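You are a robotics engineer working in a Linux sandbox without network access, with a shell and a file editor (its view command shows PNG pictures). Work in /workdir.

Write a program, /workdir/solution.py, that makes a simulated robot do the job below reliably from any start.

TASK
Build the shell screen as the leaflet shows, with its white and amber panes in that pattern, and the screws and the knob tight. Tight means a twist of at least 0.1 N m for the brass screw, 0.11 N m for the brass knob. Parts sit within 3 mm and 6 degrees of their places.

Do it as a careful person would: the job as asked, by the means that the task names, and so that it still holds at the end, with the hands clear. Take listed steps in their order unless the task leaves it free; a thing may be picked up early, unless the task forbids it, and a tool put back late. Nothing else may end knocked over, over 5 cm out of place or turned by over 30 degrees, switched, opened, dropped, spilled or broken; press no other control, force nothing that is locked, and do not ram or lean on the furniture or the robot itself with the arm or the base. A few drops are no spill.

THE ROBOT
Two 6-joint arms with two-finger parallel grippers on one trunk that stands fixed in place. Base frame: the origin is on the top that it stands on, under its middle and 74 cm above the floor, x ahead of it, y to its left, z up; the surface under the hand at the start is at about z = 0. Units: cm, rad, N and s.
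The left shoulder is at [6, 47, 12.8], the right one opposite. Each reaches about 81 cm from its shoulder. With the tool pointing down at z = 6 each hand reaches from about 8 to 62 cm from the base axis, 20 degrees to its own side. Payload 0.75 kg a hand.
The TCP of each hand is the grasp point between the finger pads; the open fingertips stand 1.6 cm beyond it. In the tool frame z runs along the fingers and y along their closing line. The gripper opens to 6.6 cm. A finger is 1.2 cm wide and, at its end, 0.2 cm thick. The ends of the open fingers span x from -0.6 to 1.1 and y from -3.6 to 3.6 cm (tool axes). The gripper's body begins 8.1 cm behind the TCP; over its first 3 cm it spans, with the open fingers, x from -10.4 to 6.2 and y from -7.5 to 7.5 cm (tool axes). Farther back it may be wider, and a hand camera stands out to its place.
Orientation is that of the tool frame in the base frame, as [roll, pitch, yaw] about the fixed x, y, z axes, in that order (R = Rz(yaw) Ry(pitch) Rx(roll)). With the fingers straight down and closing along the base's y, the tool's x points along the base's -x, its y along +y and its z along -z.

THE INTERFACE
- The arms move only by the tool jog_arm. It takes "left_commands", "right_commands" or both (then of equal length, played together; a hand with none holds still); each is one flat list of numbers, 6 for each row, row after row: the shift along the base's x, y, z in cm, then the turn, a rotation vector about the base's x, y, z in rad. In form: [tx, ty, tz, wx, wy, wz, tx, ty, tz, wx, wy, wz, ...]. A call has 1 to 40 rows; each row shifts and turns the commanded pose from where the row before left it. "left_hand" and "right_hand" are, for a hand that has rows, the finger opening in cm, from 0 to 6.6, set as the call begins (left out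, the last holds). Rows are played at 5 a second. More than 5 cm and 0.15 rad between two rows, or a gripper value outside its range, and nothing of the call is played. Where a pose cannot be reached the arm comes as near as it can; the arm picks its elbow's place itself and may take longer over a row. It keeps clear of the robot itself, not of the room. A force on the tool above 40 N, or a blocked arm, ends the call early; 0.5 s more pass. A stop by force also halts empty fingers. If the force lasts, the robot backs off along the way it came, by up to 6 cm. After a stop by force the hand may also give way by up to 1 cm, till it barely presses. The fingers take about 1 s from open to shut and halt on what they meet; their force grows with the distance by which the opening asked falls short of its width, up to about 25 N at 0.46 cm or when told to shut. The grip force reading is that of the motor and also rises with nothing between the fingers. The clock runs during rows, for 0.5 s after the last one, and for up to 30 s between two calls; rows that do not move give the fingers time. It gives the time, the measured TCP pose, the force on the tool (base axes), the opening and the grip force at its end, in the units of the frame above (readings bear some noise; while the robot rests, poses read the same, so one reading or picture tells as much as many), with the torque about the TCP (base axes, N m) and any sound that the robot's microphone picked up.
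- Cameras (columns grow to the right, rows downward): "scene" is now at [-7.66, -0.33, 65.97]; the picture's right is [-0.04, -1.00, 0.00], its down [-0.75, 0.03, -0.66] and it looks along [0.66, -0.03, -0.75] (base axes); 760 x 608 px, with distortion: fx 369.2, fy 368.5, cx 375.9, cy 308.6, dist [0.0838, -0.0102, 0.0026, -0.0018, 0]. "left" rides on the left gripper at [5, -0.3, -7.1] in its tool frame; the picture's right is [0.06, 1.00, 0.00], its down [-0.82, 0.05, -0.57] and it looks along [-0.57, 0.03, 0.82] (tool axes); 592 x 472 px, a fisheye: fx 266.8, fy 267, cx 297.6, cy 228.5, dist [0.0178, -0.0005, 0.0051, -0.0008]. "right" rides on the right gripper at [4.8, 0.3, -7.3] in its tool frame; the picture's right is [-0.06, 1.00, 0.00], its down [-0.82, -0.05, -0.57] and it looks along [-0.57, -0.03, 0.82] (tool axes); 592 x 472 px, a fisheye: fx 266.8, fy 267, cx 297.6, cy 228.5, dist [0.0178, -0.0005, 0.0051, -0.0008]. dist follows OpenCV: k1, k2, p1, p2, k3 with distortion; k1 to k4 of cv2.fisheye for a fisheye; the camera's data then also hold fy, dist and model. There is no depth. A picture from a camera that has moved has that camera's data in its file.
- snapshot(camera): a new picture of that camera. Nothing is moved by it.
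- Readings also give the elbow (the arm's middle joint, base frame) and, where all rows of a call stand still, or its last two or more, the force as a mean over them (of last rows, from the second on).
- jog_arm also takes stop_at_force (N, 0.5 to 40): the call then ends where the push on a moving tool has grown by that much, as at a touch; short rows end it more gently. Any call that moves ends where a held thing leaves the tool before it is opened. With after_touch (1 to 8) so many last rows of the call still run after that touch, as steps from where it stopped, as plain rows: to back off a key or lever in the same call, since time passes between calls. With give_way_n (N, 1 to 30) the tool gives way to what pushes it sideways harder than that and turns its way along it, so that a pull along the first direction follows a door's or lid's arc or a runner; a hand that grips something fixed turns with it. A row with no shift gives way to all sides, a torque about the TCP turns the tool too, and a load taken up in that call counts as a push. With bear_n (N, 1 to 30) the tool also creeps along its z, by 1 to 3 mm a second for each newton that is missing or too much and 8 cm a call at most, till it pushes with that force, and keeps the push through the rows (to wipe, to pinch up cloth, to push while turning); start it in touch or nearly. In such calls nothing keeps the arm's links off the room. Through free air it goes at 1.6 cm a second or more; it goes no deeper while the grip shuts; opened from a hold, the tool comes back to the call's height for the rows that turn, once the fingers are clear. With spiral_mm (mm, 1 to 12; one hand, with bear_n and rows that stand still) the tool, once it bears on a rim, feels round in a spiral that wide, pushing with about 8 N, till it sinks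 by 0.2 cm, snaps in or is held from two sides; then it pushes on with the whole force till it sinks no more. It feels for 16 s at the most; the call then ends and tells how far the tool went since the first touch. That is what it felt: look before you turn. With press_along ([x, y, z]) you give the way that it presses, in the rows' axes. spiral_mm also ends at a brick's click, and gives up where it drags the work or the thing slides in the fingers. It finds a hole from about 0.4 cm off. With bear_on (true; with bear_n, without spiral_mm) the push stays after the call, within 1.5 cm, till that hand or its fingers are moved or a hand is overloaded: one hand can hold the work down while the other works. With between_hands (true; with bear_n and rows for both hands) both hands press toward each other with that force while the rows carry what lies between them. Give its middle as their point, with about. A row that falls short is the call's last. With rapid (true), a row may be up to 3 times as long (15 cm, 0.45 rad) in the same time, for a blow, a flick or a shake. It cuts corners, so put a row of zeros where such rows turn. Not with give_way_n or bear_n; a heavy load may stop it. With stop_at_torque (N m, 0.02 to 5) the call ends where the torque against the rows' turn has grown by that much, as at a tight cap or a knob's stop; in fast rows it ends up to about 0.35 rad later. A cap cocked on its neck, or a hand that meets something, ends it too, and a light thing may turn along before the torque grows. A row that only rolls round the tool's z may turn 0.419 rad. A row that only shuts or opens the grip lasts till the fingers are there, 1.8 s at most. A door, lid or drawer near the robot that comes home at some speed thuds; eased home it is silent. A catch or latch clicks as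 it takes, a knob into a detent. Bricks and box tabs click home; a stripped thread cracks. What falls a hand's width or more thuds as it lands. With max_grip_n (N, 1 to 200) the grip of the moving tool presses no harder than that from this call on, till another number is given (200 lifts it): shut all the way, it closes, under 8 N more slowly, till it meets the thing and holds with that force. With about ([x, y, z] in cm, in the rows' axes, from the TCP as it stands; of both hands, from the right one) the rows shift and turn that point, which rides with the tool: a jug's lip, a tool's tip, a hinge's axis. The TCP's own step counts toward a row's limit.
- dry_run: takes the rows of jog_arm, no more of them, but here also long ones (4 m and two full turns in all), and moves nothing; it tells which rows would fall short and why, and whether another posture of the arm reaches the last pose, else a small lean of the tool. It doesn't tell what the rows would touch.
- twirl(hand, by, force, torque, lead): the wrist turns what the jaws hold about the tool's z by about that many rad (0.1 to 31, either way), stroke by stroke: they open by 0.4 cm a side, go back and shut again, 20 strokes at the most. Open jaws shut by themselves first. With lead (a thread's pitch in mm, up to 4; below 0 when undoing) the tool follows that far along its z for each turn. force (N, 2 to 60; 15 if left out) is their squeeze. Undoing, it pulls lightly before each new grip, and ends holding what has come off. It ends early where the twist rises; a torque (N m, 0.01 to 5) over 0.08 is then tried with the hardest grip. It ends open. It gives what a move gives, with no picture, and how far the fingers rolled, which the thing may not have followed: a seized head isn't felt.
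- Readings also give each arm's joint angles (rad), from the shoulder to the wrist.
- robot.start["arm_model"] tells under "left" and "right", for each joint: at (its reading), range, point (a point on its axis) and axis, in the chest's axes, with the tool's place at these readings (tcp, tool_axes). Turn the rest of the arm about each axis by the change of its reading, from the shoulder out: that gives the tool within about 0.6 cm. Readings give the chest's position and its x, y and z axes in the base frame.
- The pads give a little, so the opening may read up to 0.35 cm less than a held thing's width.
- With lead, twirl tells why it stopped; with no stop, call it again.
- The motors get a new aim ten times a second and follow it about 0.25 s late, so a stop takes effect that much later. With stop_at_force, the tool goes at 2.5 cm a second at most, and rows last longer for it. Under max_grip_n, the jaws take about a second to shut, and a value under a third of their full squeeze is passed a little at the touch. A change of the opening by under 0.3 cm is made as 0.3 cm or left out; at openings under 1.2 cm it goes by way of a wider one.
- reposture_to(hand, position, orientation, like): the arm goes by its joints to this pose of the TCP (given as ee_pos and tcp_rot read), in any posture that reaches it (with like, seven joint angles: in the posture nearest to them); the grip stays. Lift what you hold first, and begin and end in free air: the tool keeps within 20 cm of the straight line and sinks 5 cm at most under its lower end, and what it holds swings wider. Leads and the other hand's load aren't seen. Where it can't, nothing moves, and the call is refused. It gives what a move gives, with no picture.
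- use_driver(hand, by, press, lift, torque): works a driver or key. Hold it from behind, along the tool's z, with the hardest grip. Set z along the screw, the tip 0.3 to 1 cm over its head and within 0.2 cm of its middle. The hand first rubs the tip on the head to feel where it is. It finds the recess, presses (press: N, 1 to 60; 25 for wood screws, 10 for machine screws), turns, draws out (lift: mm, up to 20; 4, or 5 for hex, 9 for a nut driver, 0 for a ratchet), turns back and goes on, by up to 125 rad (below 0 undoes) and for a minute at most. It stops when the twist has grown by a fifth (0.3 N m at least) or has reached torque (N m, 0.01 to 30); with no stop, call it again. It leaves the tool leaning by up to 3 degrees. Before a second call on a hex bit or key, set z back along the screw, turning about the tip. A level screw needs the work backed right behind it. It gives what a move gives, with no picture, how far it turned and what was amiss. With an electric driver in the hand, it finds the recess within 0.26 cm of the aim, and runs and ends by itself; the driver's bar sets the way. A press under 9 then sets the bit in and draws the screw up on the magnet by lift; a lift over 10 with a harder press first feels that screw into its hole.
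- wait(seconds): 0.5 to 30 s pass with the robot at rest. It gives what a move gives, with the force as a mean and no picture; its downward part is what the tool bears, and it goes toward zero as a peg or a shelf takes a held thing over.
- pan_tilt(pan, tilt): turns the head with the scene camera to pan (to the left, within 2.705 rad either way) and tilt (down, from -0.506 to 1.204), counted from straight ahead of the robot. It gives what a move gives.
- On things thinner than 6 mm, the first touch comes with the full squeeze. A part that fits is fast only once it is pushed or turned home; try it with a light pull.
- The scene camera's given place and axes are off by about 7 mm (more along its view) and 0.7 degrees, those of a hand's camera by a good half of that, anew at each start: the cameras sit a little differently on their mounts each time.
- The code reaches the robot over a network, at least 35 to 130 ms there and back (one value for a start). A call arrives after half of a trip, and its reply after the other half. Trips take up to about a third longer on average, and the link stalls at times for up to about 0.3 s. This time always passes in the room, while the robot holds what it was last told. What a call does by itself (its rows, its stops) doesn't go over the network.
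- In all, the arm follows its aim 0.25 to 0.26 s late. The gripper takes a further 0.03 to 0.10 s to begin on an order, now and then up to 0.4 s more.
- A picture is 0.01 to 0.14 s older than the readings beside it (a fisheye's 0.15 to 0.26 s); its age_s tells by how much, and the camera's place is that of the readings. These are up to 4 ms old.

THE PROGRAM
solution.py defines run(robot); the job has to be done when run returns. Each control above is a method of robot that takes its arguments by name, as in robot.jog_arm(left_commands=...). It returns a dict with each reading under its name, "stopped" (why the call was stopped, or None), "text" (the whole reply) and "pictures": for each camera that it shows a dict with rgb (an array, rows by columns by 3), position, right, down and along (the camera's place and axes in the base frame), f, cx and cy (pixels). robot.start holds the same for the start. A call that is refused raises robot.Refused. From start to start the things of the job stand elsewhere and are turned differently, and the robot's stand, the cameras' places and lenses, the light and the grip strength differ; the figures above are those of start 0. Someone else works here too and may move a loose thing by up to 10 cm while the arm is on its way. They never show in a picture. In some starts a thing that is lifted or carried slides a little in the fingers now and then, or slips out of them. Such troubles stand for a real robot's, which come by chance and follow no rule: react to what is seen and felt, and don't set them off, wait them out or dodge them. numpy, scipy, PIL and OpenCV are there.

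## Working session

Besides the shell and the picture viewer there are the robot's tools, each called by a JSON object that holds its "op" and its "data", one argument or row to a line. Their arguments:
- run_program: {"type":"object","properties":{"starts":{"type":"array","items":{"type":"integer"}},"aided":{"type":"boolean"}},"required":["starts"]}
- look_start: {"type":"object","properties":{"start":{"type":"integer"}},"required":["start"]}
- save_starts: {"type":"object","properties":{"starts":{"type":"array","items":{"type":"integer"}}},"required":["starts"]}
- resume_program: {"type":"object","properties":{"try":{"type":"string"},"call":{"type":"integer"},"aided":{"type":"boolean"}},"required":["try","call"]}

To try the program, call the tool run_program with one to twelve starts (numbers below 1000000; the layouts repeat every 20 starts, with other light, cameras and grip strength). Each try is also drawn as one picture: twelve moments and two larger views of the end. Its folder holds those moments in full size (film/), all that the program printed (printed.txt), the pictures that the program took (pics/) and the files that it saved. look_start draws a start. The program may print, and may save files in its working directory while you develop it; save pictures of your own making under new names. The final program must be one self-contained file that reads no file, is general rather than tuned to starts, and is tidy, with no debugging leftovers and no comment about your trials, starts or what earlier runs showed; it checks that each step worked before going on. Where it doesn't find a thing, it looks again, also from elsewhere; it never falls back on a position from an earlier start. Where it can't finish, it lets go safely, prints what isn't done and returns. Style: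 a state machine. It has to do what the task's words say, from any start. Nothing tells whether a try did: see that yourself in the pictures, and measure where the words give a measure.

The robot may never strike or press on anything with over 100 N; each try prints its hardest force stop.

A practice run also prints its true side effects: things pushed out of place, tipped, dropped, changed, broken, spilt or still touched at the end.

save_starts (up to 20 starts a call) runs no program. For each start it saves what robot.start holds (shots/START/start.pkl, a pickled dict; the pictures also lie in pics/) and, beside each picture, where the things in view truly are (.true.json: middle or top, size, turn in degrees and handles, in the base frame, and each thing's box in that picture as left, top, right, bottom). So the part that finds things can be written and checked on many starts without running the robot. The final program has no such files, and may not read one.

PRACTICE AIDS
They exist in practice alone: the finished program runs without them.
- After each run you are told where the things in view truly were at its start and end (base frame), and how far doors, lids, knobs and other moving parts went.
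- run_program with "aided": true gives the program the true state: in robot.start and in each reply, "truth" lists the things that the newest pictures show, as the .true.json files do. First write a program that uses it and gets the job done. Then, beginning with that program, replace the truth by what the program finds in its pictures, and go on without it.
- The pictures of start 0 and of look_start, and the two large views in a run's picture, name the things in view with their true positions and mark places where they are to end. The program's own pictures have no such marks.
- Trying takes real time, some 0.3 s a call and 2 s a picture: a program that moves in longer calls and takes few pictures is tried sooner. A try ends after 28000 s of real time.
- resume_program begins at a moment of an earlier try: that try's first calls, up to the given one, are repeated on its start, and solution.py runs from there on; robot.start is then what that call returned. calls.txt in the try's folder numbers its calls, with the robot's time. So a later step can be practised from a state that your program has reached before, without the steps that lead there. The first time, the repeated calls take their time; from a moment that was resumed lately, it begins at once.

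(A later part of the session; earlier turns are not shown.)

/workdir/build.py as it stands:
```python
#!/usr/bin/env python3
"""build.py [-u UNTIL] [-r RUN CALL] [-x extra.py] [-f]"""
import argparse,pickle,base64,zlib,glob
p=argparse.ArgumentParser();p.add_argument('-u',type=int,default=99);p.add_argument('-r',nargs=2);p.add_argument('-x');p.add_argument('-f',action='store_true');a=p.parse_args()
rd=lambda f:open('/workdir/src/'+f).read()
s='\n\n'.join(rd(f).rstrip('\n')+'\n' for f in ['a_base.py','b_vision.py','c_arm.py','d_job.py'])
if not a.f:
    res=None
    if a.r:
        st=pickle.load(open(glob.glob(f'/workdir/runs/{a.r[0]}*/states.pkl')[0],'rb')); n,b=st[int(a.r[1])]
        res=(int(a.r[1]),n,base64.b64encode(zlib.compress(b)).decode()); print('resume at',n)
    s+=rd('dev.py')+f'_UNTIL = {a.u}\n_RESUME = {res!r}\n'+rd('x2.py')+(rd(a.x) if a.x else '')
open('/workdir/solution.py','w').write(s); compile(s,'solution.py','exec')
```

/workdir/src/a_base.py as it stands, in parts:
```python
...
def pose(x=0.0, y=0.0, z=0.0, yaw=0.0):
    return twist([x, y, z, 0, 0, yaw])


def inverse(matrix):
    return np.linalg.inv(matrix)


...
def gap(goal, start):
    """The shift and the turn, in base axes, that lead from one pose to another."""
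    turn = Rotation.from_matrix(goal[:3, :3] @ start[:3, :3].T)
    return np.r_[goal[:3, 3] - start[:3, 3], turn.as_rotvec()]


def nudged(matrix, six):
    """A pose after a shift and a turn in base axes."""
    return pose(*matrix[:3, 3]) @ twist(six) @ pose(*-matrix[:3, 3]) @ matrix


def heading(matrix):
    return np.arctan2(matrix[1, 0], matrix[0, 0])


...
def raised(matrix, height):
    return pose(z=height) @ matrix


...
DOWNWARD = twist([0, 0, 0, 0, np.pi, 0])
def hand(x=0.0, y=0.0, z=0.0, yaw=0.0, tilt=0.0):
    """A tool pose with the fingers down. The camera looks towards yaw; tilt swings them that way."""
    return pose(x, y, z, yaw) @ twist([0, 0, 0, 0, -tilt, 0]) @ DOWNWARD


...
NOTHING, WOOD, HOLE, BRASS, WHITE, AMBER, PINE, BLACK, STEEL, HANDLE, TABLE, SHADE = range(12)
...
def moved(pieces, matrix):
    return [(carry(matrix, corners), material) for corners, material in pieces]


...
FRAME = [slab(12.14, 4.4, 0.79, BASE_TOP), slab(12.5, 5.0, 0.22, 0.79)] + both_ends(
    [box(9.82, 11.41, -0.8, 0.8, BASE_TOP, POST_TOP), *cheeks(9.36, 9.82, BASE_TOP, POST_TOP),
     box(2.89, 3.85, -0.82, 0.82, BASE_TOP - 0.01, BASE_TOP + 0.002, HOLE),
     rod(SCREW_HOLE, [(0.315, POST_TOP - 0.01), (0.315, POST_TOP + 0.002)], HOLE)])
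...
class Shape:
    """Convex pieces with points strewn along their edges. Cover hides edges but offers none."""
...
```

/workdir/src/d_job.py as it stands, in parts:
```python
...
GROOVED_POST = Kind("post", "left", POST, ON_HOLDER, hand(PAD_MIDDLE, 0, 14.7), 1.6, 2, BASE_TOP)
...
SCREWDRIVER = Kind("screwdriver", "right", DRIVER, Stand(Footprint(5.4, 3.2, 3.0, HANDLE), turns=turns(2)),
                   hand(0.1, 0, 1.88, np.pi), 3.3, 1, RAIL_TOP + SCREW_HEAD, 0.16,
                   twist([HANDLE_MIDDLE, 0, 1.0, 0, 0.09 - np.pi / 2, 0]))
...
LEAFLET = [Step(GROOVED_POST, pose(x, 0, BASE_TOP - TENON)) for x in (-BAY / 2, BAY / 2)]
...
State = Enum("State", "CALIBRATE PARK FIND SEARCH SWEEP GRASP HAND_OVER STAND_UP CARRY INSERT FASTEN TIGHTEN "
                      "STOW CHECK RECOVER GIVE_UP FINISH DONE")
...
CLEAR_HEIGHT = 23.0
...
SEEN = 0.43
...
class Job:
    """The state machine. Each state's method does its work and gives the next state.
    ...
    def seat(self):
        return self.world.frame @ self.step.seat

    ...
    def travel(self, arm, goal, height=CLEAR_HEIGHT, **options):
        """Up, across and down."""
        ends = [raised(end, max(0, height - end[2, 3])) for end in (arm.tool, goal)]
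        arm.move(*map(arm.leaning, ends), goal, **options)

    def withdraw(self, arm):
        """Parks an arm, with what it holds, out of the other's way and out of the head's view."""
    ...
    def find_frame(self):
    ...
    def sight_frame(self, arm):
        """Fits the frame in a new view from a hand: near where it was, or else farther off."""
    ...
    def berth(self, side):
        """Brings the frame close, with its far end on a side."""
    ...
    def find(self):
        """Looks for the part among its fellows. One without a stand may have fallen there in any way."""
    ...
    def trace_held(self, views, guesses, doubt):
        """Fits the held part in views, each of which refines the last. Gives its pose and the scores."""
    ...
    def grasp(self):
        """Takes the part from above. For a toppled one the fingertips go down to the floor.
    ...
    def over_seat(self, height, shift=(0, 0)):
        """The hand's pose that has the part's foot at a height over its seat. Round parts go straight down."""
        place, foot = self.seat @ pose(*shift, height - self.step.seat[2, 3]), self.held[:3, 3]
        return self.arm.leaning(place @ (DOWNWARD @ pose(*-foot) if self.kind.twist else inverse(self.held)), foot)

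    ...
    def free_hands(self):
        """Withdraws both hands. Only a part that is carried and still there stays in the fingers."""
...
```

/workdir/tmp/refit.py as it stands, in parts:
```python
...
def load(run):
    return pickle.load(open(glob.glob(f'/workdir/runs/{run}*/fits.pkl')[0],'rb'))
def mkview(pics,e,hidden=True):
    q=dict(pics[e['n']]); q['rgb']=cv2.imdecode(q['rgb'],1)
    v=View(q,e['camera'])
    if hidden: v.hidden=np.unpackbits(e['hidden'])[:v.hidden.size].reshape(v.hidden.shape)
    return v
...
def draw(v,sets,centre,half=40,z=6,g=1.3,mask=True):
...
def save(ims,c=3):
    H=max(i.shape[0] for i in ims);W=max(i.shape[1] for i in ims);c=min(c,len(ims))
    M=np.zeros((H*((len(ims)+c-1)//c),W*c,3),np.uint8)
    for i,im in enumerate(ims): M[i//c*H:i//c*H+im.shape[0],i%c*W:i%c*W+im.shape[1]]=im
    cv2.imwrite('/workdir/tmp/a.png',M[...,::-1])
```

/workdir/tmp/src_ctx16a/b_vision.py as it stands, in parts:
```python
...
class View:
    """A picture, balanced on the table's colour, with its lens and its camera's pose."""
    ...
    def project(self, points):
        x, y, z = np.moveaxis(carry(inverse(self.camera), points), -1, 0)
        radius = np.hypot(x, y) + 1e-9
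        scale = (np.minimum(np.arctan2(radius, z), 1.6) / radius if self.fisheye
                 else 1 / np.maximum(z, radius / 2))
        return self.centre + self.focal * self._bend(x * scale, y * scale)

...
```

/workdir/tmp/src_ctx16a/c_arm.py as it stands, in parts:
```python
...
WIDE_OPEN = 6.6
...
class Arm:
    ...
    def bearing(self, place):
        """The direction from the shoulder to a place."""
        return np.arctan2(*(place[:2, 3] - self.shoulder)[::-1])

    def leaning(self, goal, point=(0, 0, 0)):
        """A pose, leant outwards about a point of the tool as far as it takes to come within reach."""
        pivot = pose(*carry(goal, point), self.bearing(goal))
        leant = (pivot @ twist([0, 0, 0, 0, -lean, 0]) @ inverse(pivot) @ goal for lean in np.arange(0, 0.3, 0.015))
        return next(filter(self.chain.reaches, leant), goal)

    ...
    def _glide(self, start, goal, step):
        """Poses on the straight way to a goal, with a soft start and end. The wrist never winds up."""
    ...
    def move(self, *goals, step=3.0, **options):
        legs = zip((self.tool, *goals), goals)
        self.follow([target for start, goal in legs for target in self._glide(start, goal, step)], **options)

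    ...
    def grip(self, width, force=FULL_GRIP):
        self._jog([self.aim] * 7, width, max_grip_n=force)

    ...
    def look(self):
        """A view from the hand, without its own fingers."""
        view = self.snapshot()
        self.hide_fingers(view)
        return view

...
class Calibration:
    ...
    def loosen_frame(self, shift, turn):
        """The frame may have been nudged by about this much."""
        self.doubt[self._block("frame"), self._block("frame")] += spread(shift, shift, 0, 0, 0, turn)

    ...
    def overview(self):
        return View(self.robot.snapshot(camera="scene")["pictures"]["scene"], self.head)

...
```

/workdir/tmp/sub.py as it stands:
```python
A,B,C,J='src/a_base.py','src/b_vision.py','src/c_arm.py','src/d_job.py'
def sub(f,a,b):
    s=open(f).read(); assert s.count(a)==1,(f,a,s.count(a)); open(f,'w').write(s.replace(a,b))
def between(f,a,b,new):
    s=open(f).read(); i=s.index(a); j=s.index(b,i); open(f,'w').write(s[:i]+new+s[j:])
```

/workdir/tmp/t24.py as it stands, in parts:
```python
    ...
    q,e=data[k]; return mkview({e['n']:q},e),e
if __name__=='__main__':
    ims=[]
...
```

```bash
cd /workdir && python3 - <<'EOF'
exec(open('/workdir/tmp/sub.py').read())
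between(J,'            rivals = [self.trace_held','        if max(scores) < SEEN:\n            raise','''            rival, rival_scores = self.trace_held(views[::-1], tool @ [self.held, *swings], 12 * doubt)
            if sum(rival_scores) > sum(scores) + 0.25 * (len(views) - 1) or max(scores) < SEEN:
                place, scores = rival, rival_scores
''')
EOF
python3 tmp/held_test.py 051_start36 051_start37 2>&1 | grep -v "cross bar" | cut -c1-160
python3 - <<'EOF'
exec(open('/workdir/tmp/refit.py').read())
pics,log=load('051_start38')
heads=[n for n in sorted(pics) if pics[n]['model']!='fisheye'][:10]; print(heads)
def V(n):
    q=dict(pics[n]); q['rgb']=cv2.imdecode(q['rgb'],1); return View(q,q['camera'])
b=[n for n in heads if n<60][-1]; a=V(b); c=V(79)
d=np.linalg.norm(cv2.GaussianBlur(a.rgb-c.rgb,(0,0),0.8),axis=2)
print(b,np.percentile(d,[50,90,99]))
crop=lambda im:cv2.resize(np.clip(im[250:520,150:620],0,255).astype(np.uint8),None,fx=1.5,fy=1.5,interpolation=cv2.INTER_CUBIC)
save([crop(a.rgb),crop(c.rgb),crop(np.dstack([d*4]*3))],2)
EOF
```

```text
051_start36 74 0 post old [0.   0.92] new [[0.0, 0.91], [0.93, 0.62]] [-0.00 -0.03 0.04|-0.1 -0.0 0.1] 0.2s
051_start36 397 9 white pane old [0.88 0.27] new [[0.87, 0.31], [0.76, 0.97]] [-0.02 -0.03 -0.86|-0.6 1.5 0.0] 0.2s
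051_start36 403 9 white pane old [0.79 0.2 ] new [[0.79, 0.19], [0.85, 0.85]] [-0.90 -0.28 -0.56|-3.3 10.9 -0.6] 0.2s
051_start36 414 9 white pane old [0.85 0.21] new [[0.81, 0.18], [0.83, 0.97]] [-1.08 -0.33 -0.56|-3.8 13.0 -0.4] 0.2s
051_start36 420 9 white pane old [0.81 0.23] new [[0.81, 0.23], [0.78, 0.98]] [-0.78 -0.29 -0.48|-4.2 12.9 -0.4] 0.2s
051_start36 428 9 white pane old [0.81 0.21] new [[0.81, 0.22], [0.78, 0.96]] [-0.95 -0.27 -0.53|-3.7 13.3 -0.3] 0.2s
051_start37 65 0 post old [0.   0.97] new [[0.0, 0.97], [0.98, 0.72]] [0.05 0.02 -0.04|0.0 -0.1 -0.3] 0.3s
051_start37 77 0 post old [0.   0.96] new [[0.0, 0.96], [0.95, 0.0]] [0.07 -0.03 -0.00|-0.0 -0.5 -0.0] 0.2s
051_start37 516 12 screw old [0.88 0.  ] new [[0.93, 0.0], [0.0, 0.94]] [-0.05 0.01 -0.00|0.1 0.4 -0.0] 0.1s
051_start37 584 13 screw old [0.93 0.2 ] new [[0.93, 0.2], [0.2, 0.9]] [0.04 -0.01 -0.00|-0.1 -0.5 -0.0] 0.2s
051_start37 588 13 screw old [0.86 0.34] new [[0.86, 0.34], [0.32, 0.88]] [0.02 -0.01 -0.00|-0.2 -0.5 -0.0] 0.2s
051_start37 591 13 screw old [0.65 0.  ] new [[0.65, 0.0], [0.0, 0.71]] [0.03 -0.01 0.00|0.0 -0.0 0.0] 0.1s
051_start37 601 13 screw old [0.97 0.  ] new [[0.9, 0.0], [0.0, 0.9]] [0.03 -0.01 0.00|-0.0 -0.1 0.0] 0.1s
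[13, 28, 50, 69, 79, 80, 114, 123, 140, 194]
50 [ 1.92  4.68 44.76]
```

View /workdir/tmp/a.png

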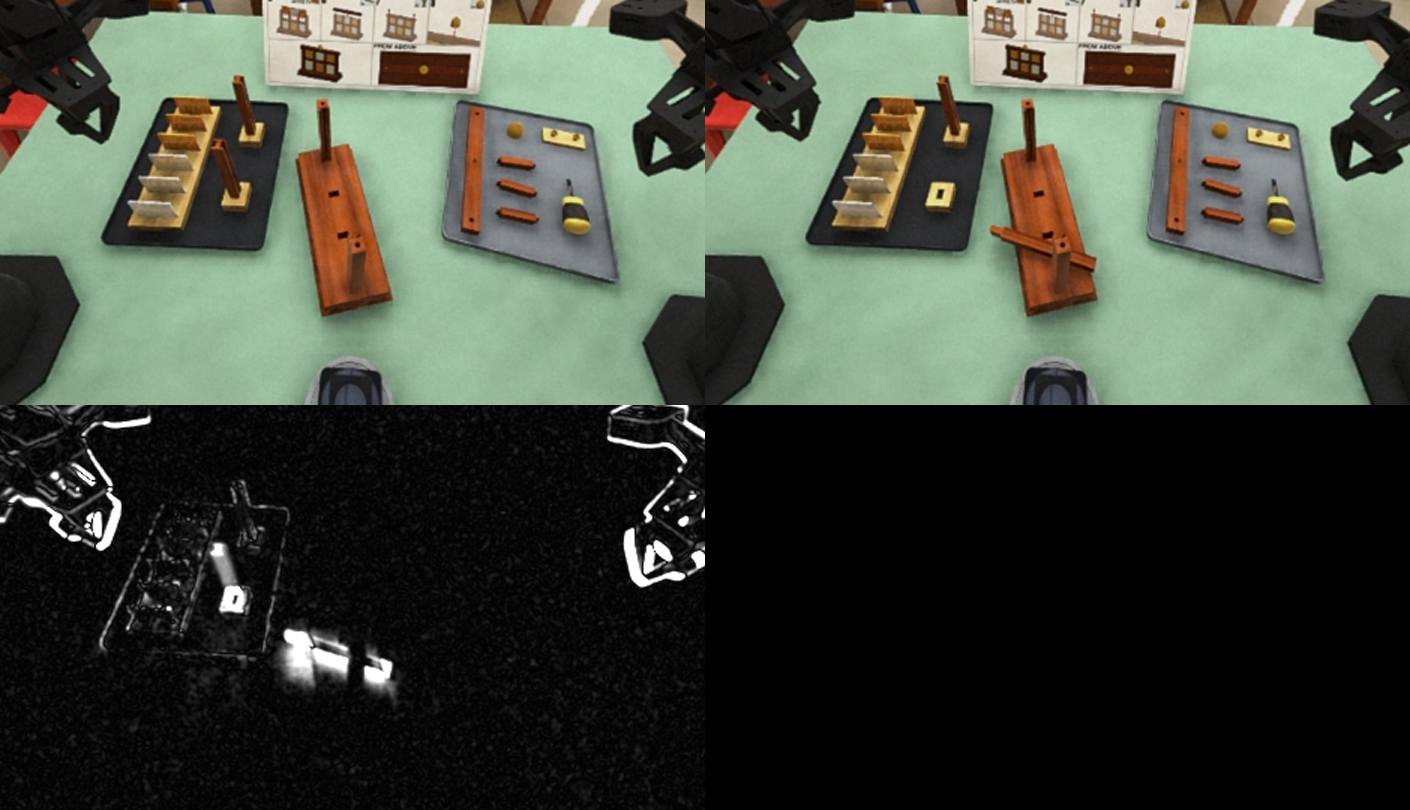

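```bash
cd /workdir && cat > src/x13.py <<'EOF'

# data collection: deliberate drops, pictures of the outcome
_CASES = []
def _things(name):
    key = {'post': 'post', 'screw': 'brass screw', 'screwdriver': 'screwdriver'}.get(name, name)
    return [t for t in _TRUTH.get('t', []) if key in t['name'] and 'rack' not in t['name'] and 'holder' not in t['name'] and 'block' not in t['name']]
def _drops(job, steps, rng):
    built = job.done
    for step in steps:
        job.done = step; job.kind = job.step.kind; job.setbacks = 0; job.held = None
        try:
            for a in job.arms.values(): job.withdraw(a)
            job.find_frame()
            job.berth(job.arm.side)
            for a in job.arms.values(): job.withdraw(a)
            before = job.world.overview(); old = [t['centre'] for t in _things(job.kind.name)]
            if job.find() is not State.GRASP: print('CASE none', step); continue
            job.grasp()
            arm, kind = job.arm, job.kind
            start = arm.tool
            if kind is SCREWDRIVER: hover = hand(*job.seat[:2, 3], 26.5, heading(start @ DOWNWARD))
            else: hover = job.over_seat(kind.entry + 1.6)
            top = raised(start, max(0, hover[2, 3] + 0.8 - start[2, 3]))
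            u = rng.random()
            if u < 0.2: how = 'stand'; arm.move(nudged(start, np.r_[rng.normal(0, .25, 2), rng.uniform(-1, 2), 0, 0, 0]))
            elif u < 0.35: how = 'rise'; arm.move(arm.leaning(raised(start, rng.uniform(.2, 1) * (top[2, 3] - start[2, 3]))))
            else:
                f = rng.uniform(0.1, 0.8) if u < 0.5 else rng.uniform(0.8, 1)
                how = 'way %.2f' % f
                end = job.over_seat(kind.entry + 1.6, (0, 8 * arm.sign * (1 - f) * 3)) if kind is GROOVED_POST else hover
                way = list(arm._glide(arm.leaning(top), raised(end, 0.8 * (kind is not GROOVED_POST)), 0.5))
                goal = way[-1] if kind is GROOVED_POST and u >= 0.5 else min(way, key=lambda w: abs(np.linalg.norm(gap(w, way[0])[:2]) - f * np.linalg.norm(gap(way[-1], way[0])[:2])))
                if kind is GROOVED_POST: job.travel(arm, job.over_seat(kind.entry + 1.6, (0, 8 * arm.sign)), hover[2, 3]) if u >= 0.5 else None; arm.move(goal)
                else: arm.move(arm.leaning(top), goal)
            arm.grip(min(6.6, kind.thickness + 1.5)); job.held = None
            for a in job.arms.values(): job.withdraw(a)
            after = job.world.overview()
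            new = _things(kind.name)
            t = max(new, key=lambda t: min([np.linalg.norm(np.subtract(t['centre'], o)) for o in old] or [9]), default=None)
            if t is None or (old and min(np.linalg.norm(np.subtract(t['centre'], o)) for o in old) < 0.15 and len(new) < len(old)):
                print('CASE lost', step, how); continue
            job.world.loosen_frame(0.3, 0.02); job.world.sight_frame(after, job.screen)
            place = pose(*(np.array(t['centre'][:2]) + rng.normal(0, 1, 2)))
            arm = job.arms['left' if (inverse(job.world.frame) @ place)[1, 3] > 0 else 'right']
            views = []
            for y in (-6, 6):
                job.travel(arm, arm.leaning(pose(*place[:2, 3], 0, arm.bearing(place)) @ hand(-4, y, CLEAR_HEIGHT)), width=WIDE_OPEN)
                views.append(arm.look())
                t = min(_things(kind.name) + [t], key=lambda e: np.linalg.norm(np.subtract(e['centre'], t['centre'])))
            _CASES.append(dict(step=step, built=built, how=how, truth=t, frame=job.world.frame.copy(), side=arm.side, old=job.place,
                               views=[dict(n=v.n, camera=v.camera.copy(), hidden=np.packbits(v.hidden)) for v in (before, after, *views)]))
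            print('CASE', len(_CASES) - 1, step, kind.name, how, t['centre'], t['yaw'], t['tilt'])
        except (Trouble, job.robot.Refused) as e:
            print('CASE trouble', step, e)
            job.held = None
            try: job.free_hands()
            except Exception: pass
        _pk.dump(_CASES, open('cases.pkl', 'wb'))
def _park(job):
    rng = np.random.default_rng(int(abs(job.world.frame[0, 3]) * 1e4) + _SEED)
    _drops(job, [s for s in _STEPS if s >= job.done], rng)
    return State.DONE
Job.park = _park
_SEED = 0
_STEPS = [0, 1, 2, 3, 4, 8, 9, 10, 11, 5, 6, 7, 12, 13, 17, 14]
EOF
./build.py -x x13.py
```

```text
(no output)
```

{"op": "run_program", "data": {
  "starts": [15,19],
  "aided": true
}}

```text
start 15: the program ran to its end; ended at 798 s after 395 calls; force stops 0; side effects: none; picture: runs/052_start15/film.png
truly, at the start (base frame, cm): screen frame middle [30.6, -4.6, 8.4], turned 153.0 degrees; white pane middle [21.8, 32.6, 3.4], turned -102.0 degrees; amber pane middle [33.6, 30.1, 3.4], turned -102.0 degrees; white pane middle [25.7, 31.8, 3.4], turned -102.0 degrees; amber pane middle [37.5, 29.2, 3.4], turned -102.0 degrees; white pane middle [29.7, 30.9, 3.4], turned -102.0 degrees; amber pane middle [41.4, 28.4, 3.4], turned -102.0 degrees; grooved post middle [23.4, 21.0, 8.3], turned -102.0 degrees; grooved post middle [35.2, 18.5, 8.3], turned -102.0 degrees; cross bar middle [35.3, -32.3, 1.2], turned -88.0 degrees; cross bar middle [30.5, -32.1, 1.2], turned -97.0 degrees; cross bar middle [25.7, -31.9, 1.2], turned -90.0 degrees; top rail middle [33.6, -25.4, 1.9], turned -2.0 degrees; brass screw middle [42.6, -38.8, 1.4], turned -92.0 degrees; brass screw middle [42.4, -42.3, 1.4], turned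 -92.0 degrees; brass knob middle [42.3, -32.6, 1.8], turned -92.0 degrees
truly, at the end (base frame, cm): screen frame middle [23.5, -3.0, 8.4], turned 164.0 degrees; white pane middle [25.1, 36.6, 1.9], turned -102.0 degrees; amber pane middle [33.0, 30.3, 3.4], turned -102.0 degrees; white pane middle [18.1, 8.9, 0.1], turned 23.0 degrees; amber pane middle [35.1, 30.0, 4.1], turned -102.0 degrees; white pane middle [30.7, 29.7, 4.4], turned -101.0 degrees; amber pane middle [39.5, 5.8, 0.1], turned -80.0 degrees; grooved post middle [20.9, 0.0, 10.9], turned -32.0 degrees; grooved post middle [27.5, 10.9, 7.9], turned -10.0 degrees; cross bar middle [18.5, -4.4, 3.8], turned -153.0 degrees; cross bar middle [13.9, -15.7, 0.8], turned 10.0 degrees; cross bar middle [25.0, -29.8, 1.2], turned -99.0 degrees; top rail middle [33.1, -25.3, 1.9], turned -3.0 degrees; brass screw middle [41.9, -38.5, 1.6], turned -116.0 degrees; brass screw middle [36.6, -19.1, 1.0], turned -116.0 degrees; brass knob middle [42.1, -32.7, 1.8], turned -88.0 degrees
00|0.0,-0.0,34.4) err [-0.10 0.04 0.23|0.4 -0.1 0.0] F [1.3, 1.1, -0.9] w 4.11 
   #374 right -> (41.31,-39.73,23.00|0.0,-0.0,21.2) err [-0.21 -0.13 0.14|-0.1 0.1 0.2] F [-7.0, -2.2, -5.4] w 6.6 
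   #376 right -> (36.97,-28.55,23.00|0.0,-0.0,21.2) err [0.09 0.02 0.02|0.2 -0.2 -0.3] F [2.1, 0.0, 0.4] w 6.6 
CASE 13 17 knob rise [42.1, -32.7, 1.8] -88.0 0
   #378 right -> (22.00,-31.00,26.00|0.0,-0.0,34.4) err [-0.04 -0.01 -0.01|0.2 -0.2 -0.1] F [0.0, -1.6, -3.0] w 6.6 
== #380 t=759 FIND step 14 screwdriver frame (22.95,-2.75,0.00|0.0,0.0,-15.9)
   #383 right -> (26.91,-39.92,8.29|-0.0,-0.1,175.1) err [0.16 0.02 0.04|0.1 -1.2 -0.0] F [-2.3, -1.8, -1.1] w 6.31 
   #384 fit 5 score 0.71 at (26.84,-39.87,0.22|-0.0,0.8,-3.4) moved [0.03 0.05 -0.19|-0.0 0.7 1.5] sd [0.02 0.02 0.04|0.4 0.3 0.2]
   #384 fit 5 score 0.37 at (27.12,-39.89,0.23|-0.0,-0.2,176.0) moved [-0.31 -0.05 -0.18|-0.0 -0.1 0.9] sd [0.03 0.02 0.06|0.4 0.3 0.5]
== #384 t=771 GRASP step 14 screwdriver frame (22.95,-2.75,0.00|0.0,0.0,-15.9)
   #385 right -> (26.94,-39.87,5.10|0.0,-0.0,176.6) err [0.16 0.04 0.07|0.1 -0.8 0.2] F [-1.1, -1.7, -1.7] w 5.3 
   #386 fit 5 score 0.63 at (26.90,-39.90,0.36|-0.1,0.6,-3.0) moved [0.06 -0.03 0.14|-0.1 0.6 0.3] sd [0.02 0.01 0.02|0.4 0.3 0.1]
   #386 fit 5 score 0.28 at (27.18,-39.89,0.25|0.0,-0.6,175.5) moved [-0.34 0.00 0.03|-0.0 -0.6 -1.1] sd [0.03 0.02 0.06|0.4 0.3 0.4]
   #387 right -> (27.00,-39.90,3.04|0.0,-0.0,177.0) err [0.13 0.04 0.01|-0.0 -0.5 -0.3] F [0.7, -0.9, -2.3] w 5.3 
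   #388 right -> (27.00,-39.90,2.24|0.0,-0.0,177.0) err [0.13 0.05 -0.00|0.1 -0.2 -0.0] F [0.9, 0.9, -0.9] w 5.3 
   #389 right -> (27.00,-39.90,2.24|0.0,-0.0,177.0) err [-0.02 0.01 -0.04|-0.2 -0.0 -0.0] F [-0.8, 0.0, -1.6] w 5.3 
   #390 grip (0, 200) w 3.3 force 33.0
   #391 jog_arm STOP stopped in row 7 (right hand): the held thing left the tool; the commanded pose is now the measured one 
   #391 right -> (27.03,-39.88,6.21|-0.1,0.1,177.1) err [-0.15 -0.02 -0.05|-0.0 0.3 0.2] F [0.1, 0.6, 1.2] w 0.0 
CASE trouble 14 the right arm was stopped: stopped in row 7 (right hand): the held thing left the tool; the commanded pose is now the measured one
   #392 grip (6.48,) w 6.48 force 0.0
   #393 grip (1.5,) w 1.5 force 0.1
   #395 right -> (22.00,-31.00,26.00|0.0,-0.0,34.4) err [-0.37 -0.05 -0.15|1.0 -0.3 0.0] F [-1.5, -0.2, -3.0] w 1.5 
Not done: tighten a screw with the screwdriver, tighten a screw with the screwdriver, put back the screwdriver, fit the knob
calls 395 real 768

start 19: the program ran to its end; ended at 763 s after 378 calls; force stops 0; side effects: none; picture: runs/052_start19/film.png
truly, at the start (base frame, cm): screen frame middle [35.5, -7.0, 8.4], turned -21.0 degrees; white pane middle [21.8, 32.8, 3.4], turned -100.0 degrees; amber pane middle [33.6, 30.8, 3.4], turned -100.0 degrees; white pane middle [25.7, 32.1, 3.4], turned -100.0 degrees; amber pane middle [37.5, 30.1, 3.4], turned -100.0 degrees; white pane middle [29.7, 31.5, 3.4], turned -100.0 degrees; amber pane middle [41.5, 29.4, 3.4], turned -100.0 degrees; grooved post middle [23.8, 21.3, 8.3], turned -100.0 degrees; grooved post middle [35.7, 19.2, 8.3], turned -100.0 degrees; cross bar middle [35.6, -32.2, 1.2], turned -91.0 degrees; cross bar middle [30.8, -31.8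, 1.2], turned -100.0 degrees; cross bar middle [26.0, -31.4, 1.2], turned -93.0 degrees; top rail middle [34.2, -25.3, 1.9], turned -5.0 degrees; brass screw middle [42.5, -39.1, 1.4], turned -95.0 degrees; brass screw middle [42.2, -42.5, 1.4], turned -95.0 degrees; brass knob middle [42.5, -32.8, 1.8], turned -95.0 degrees
truly, at the end (base frame, cm): screen frame middle [23.0, -2.3, 8.4], turned -16.0 degrees; white pane middle [20.2, 15.7, 1.3], turned 142.0 degrees; amber pane middle [33.6, 30.1, 4.2], turned -106.0 degrees; white pane middle [24.6, 25.7, 4.4], turned 80.0 degrees; amber pane middle [37.6, 30.1, 3.4], turned -100.0 degrees; white pane middle [29.6, 31.5, 4.1], turned -100.0 degrees; amber pane middle [16.5, 11.0, 0.6], turned 5.0 degrees; grooved post middle [13.7, 25.5, 1.8], turned -10.0 degrees; grooved post middle [41.2, 22.2, 1.9], turned 83.0 degrees; cross bar middle [36.5, -38.1, 1.2], turned -91.0 degrees; cross bar middle [21.3, -2.0, 3.8], turned -9.0 degrees; cross bar middle [25.6, -18.3, 0.6], turned -159.0 degrees; top rail middle [23.6, -9.8, 1.3], turned -19.0 degrees; brass screw middle [12.8, 1.0, 17.8], turned -120.0 degrees; brass screw middle [30.7, -15.3, 0.4], turned 137.0 degrees; brass knob middle [42.2, -33.0, 1.8], turned -93.0 degrees
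16 -0.13 -0.02|-0.2 0.1 0.4] F [-0.2, 0.2, -1.9] w 3.29 
   #374 fit DRIVER score 0.49 at (33.65,-40.92,5.02|-2.9,-82.8,-4.9) moved [-0.23 -0.18 -0.16|-1.7 1.8 0.3] sd [0.03 0.01 0.01|0.1 0.2 0.9]
   #374 fit DRIVER score 0.46 at (33.51,-40.93,4.69|0.1,-80.9,-7.9) moved [-0.57 -0.20 -0.06|-1.7 3.8 -0.1] sd [0.07 0.01 0.02|0.2 0.4 2.5]
   #374 fit DRIVER score 0.33 at (23.98,-39.67,-0.99|0.4,18.0,-6.1) moved [-1.48 0.02 -0.63|0.2 7.1 0.1] sd [0.17 0.35 0.06|2.6 1.4 2.2]
   #374 fit DRIVER score 0.18 at (26.89,-39.98,-1.05|0.4,-1.3,-6.0) moved [0.01 0.02 -0.28|0.2 -0.7 0.1] sd [0.14 0.15 0.05|1.1 1.0 3.1]
   #374 fit DRIVER score 0.16 at (29.04,-40.00,0.58|2.1,-22.9,-6.6) moved [1.06 0.24 1.03|1.9 -10.9 -0.2] sd [0.04 0.02 0.04|0.3 0.4 3.0]
   #374 fit DRIVER score 0.13 at (29.40,-40.37,-0.22|-0.7,-23.1,-6.2) moved [-0.05 -0.10 0.05|-0.9 0.3 0.0] sd [0.08 0.03 0.06|0.4 0.8 3.4]
   #374 fit DRIVER score 0.28 at (31.09,-40.77,1.17|-3.3,-48.0,-5.6) moved [0.83 -0.31 0.36|-3.0 -13.1 0.1] sd [0.09 0.04 0.03|0.3 1.0 2.9]
   #374 fit DRIVER score 0.42 at (32.16,-41.20,2.29|-9.8,-62.6,-0.6) moved [1.13 -0.62 0.31|-5.2 -16.4 1.9] sd [0.11 0.03 0.02|0.2 0.9 2.5]
   #374 fit DRIVER score 0.48 at (32.87,-40.95,3.34|-6.3,-71.9,-2.2) moved [1.07 -0.29 0.21|-2.7 -14.1 1.0] sd [0.09 0.02 0.02|0.2 0.6 2.6]
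   #374 fit DRIVER score 0.50 at (33.05,-40.89,3.66|-2.0,-74.2,-5.9) moved [0.12 -0.21 0.09|-1.7 -4.9 0.1] sd [0.09 0.01 0.02|0.2 0.5 2.4]
   #374 fit DRIVER score 0.50 at (33.41,-40.92,4.44|1.6,-79.3,-9.6) moved [-0.37 -0.20 -0.02|-1.8 1.4 -0.5] sd [0.07 0.01 0.02|0.1 0.4 2.3]
   #374 fit DRIVER score 0.49 at (33.65,-40.89,5.03|13.2,-82.9,-20.7) moved [-1.13 -0.14 -0.06|-1.3 9.2 -1.6] sd [0.03 0.01 0.01|0.2 0.2 2.2]
   #374 fit DRIVER score 0.43 at (33.87,-40.96,5.64|-7.8,-87.0,0.1) moved [-1.91 -0.19 -0.05|-1.5 16.7 0.7] sd [0.06 0.01 0.02|0.2 0.4 2.5]
   #374 fit SHAFT score 0.47 at (33.37,-40.91,4.55|0.8,-80.0,-8.9) moved [0.10 -0.00 0.06|-0.1 -0.7 0.1] sd [0.12 0.01 0.02|0.2 1.0 0.8]
   #374 find_held held (-6.60,0.20,-1.71|1.0,-79.3,177.2) []
   #375 right -> (14.86,-4.52,27.30|-0.0,-0.0,178.3) err [-0.26 0.08 -0.14|-0.1 0.4 0.1] F [0.9, 3.1, 1.6] w 3.29 
   #376 grip (4.8,) w 4.79 force 0.0
   #377 right -> (22.00,-31.00,26.00|0.0,-0.0,34.4) err [-0.18 0.11 0.26|0.7 -0.6 -0.1] F [2.4, 1.3, 4.8] w 4.79 
CASE lost 14 way 0.88
Not done: tighten a screw with the screwdriver, tighten a screw with the screwdriver, put back the screwdriver, fit the knob
calls 378 real 742
```

```bash
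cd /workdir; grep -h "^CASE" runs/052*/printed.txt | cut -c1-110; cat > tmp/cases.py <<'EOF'
exec(open('/workdir/tmp/refit.py').read())
def get_cases(*runs):
    out=[]
    for run in runs:
        for d in sorted(glob.glob(f'/workdir/runs/{run}*')):
            pics,log=pickle.load(open(d+'/fits.pkl','rb'))
            for i,c in enumerate(pickle.load(open(d+'/cases.pkl','rb'))):
                c['id']=d.split('/')[-1][1:3]+'.'+d.split('start')[-1]+'.'+str(i); c['pics']=pics; out.append(c)
    return out
def views_of(c): return [mkview(c['pics'],e) for e in c['views']]
def screen_of(c):
    built=[piece for step in LEAFLET[:c['built']] if step.kind is not SCREWDRIVER for piece in moved(step.kind.pieces,step.seat)]
    return Shape(FRAME+[p for p in built if p[1]==WOOD],[p for p in built if p[1]!=WOOD])
def label(im,t): cv2.putText(im,t,(3,14),0,.45,(0,255,255),1); return im
if __name__=='__main__' and sys.argv[0].endswith('cases.py'):
    ims=[]
    for c in get_cases(*sys.argv[1:]):
        v=views_of(c)[2]; t=c['truth']
        half=90 if c['step'] in (0,1,11) else 45
        im=draw(v,[],v.project(np.array(t['centre'])),half,4,mask=False)
        ims.append(label(cv2.resize(im,(230,230),interpolation=cv2.INTER_AREA),f"{c['id']} z{t['centre'][2]} t{t['tilt']}"))
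    save(ims,7)
EOF
python3 tmp/cases.py 052
```

```text
CASE 0 0 post way 0.90 [19.8, 4.1, 10.9] 15.0 0
CASE 1 1 post way 0.78 [27.5, 10.9, 7.9] -10.0 0
CASE 2 2 white pane way 0.76 [17.3, 8.9, 0.6] 15.0 81
CASE 3 3 amber pane stand [35.4, 29.8, 4.1] -102.0 44
CASE 4 4 white pane rise [30.8, 29.6, 4.4] -101.0 39
CASE 5 8 amber pane stand [41.1, 28.6, 3.4] -102.0 0
CASE 6 9 white pane stand [25.2, 36.5, 1.9] -102.0 90
CASE trouble 10 the right arm cannot reach that far
CASE 7 11 top rail stand [33.1, -25.3, 1.9] -2.0 0
CASE 8 5 cross bar way 0.90 [18.5, -4.4, 3.8] -153.0 0
CASE 9 6 cross bar way 0.81 [13.9, -15.7, 0.8] 10.0 0
CASE 10 7 cross bar way 0.15 [25.0, -29.8, 1.2] -99.0 0
CASE 11 12 screw stand [41.9, -38.5, 1.6] -116.0 74
CASE 12 13 screw way 0.63 [36.6, -19.1, 1.0] -116.0 0
CASE 13 17 knob rise [42.1, -32.7, 1.8] -88.0 0
CASE trouble 14 the right arm was stopped: stopped in row 7 (right hand): the held thing left the tool; the co
CASE 0 0 post way 0.47 [20.0, 18.5, 8.3] -45.0 0
CASE 1 1 post way 0.17 [41.3, 22.2, 1.9] 83.0 84
CASE 2 2 white pane stand [29.7, 31.5, 4.1] -100.0 18
CASE 3 3 amber pane stand [33.6, 30.1, 4.2] -105.0 68
CASE 4 4 white pane stand [24.6, 25.7, 4.4] 80.0 152
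CASE 5 8 amber pane way 0.88 [19.0, 10.9, 3.0] 22.0 178
CASE 6 9 white pane way 0.55 [20.2, 15.7, 1.3] 142.0 75
CASE trouble 10 the amber pane is gone
CASE 7 11 top rail way 0.84 [24.5, -6.2, 4.5] -14.0 0
CASE 8 5 cross bar way 0.97 [21.3, -2.0, 3.8] -9.0 180
CASE 9 6 cross bar way 0.49 [25.6, -18.3, 0.6] -159.0 90
CASE trouble 7 the cross bar is gone
CASE 10 12 screw way 0.99 [12.8, 1.0, 17.8] -120.0 10
CASE 11 13 screw way 0.94 [33.2, -8.5, 5.1] 159.0 79
CASE 12 17 knob stand [42.2, -33.0, 1.8] -93.0 0
CASE lost 14 way 0.88
```

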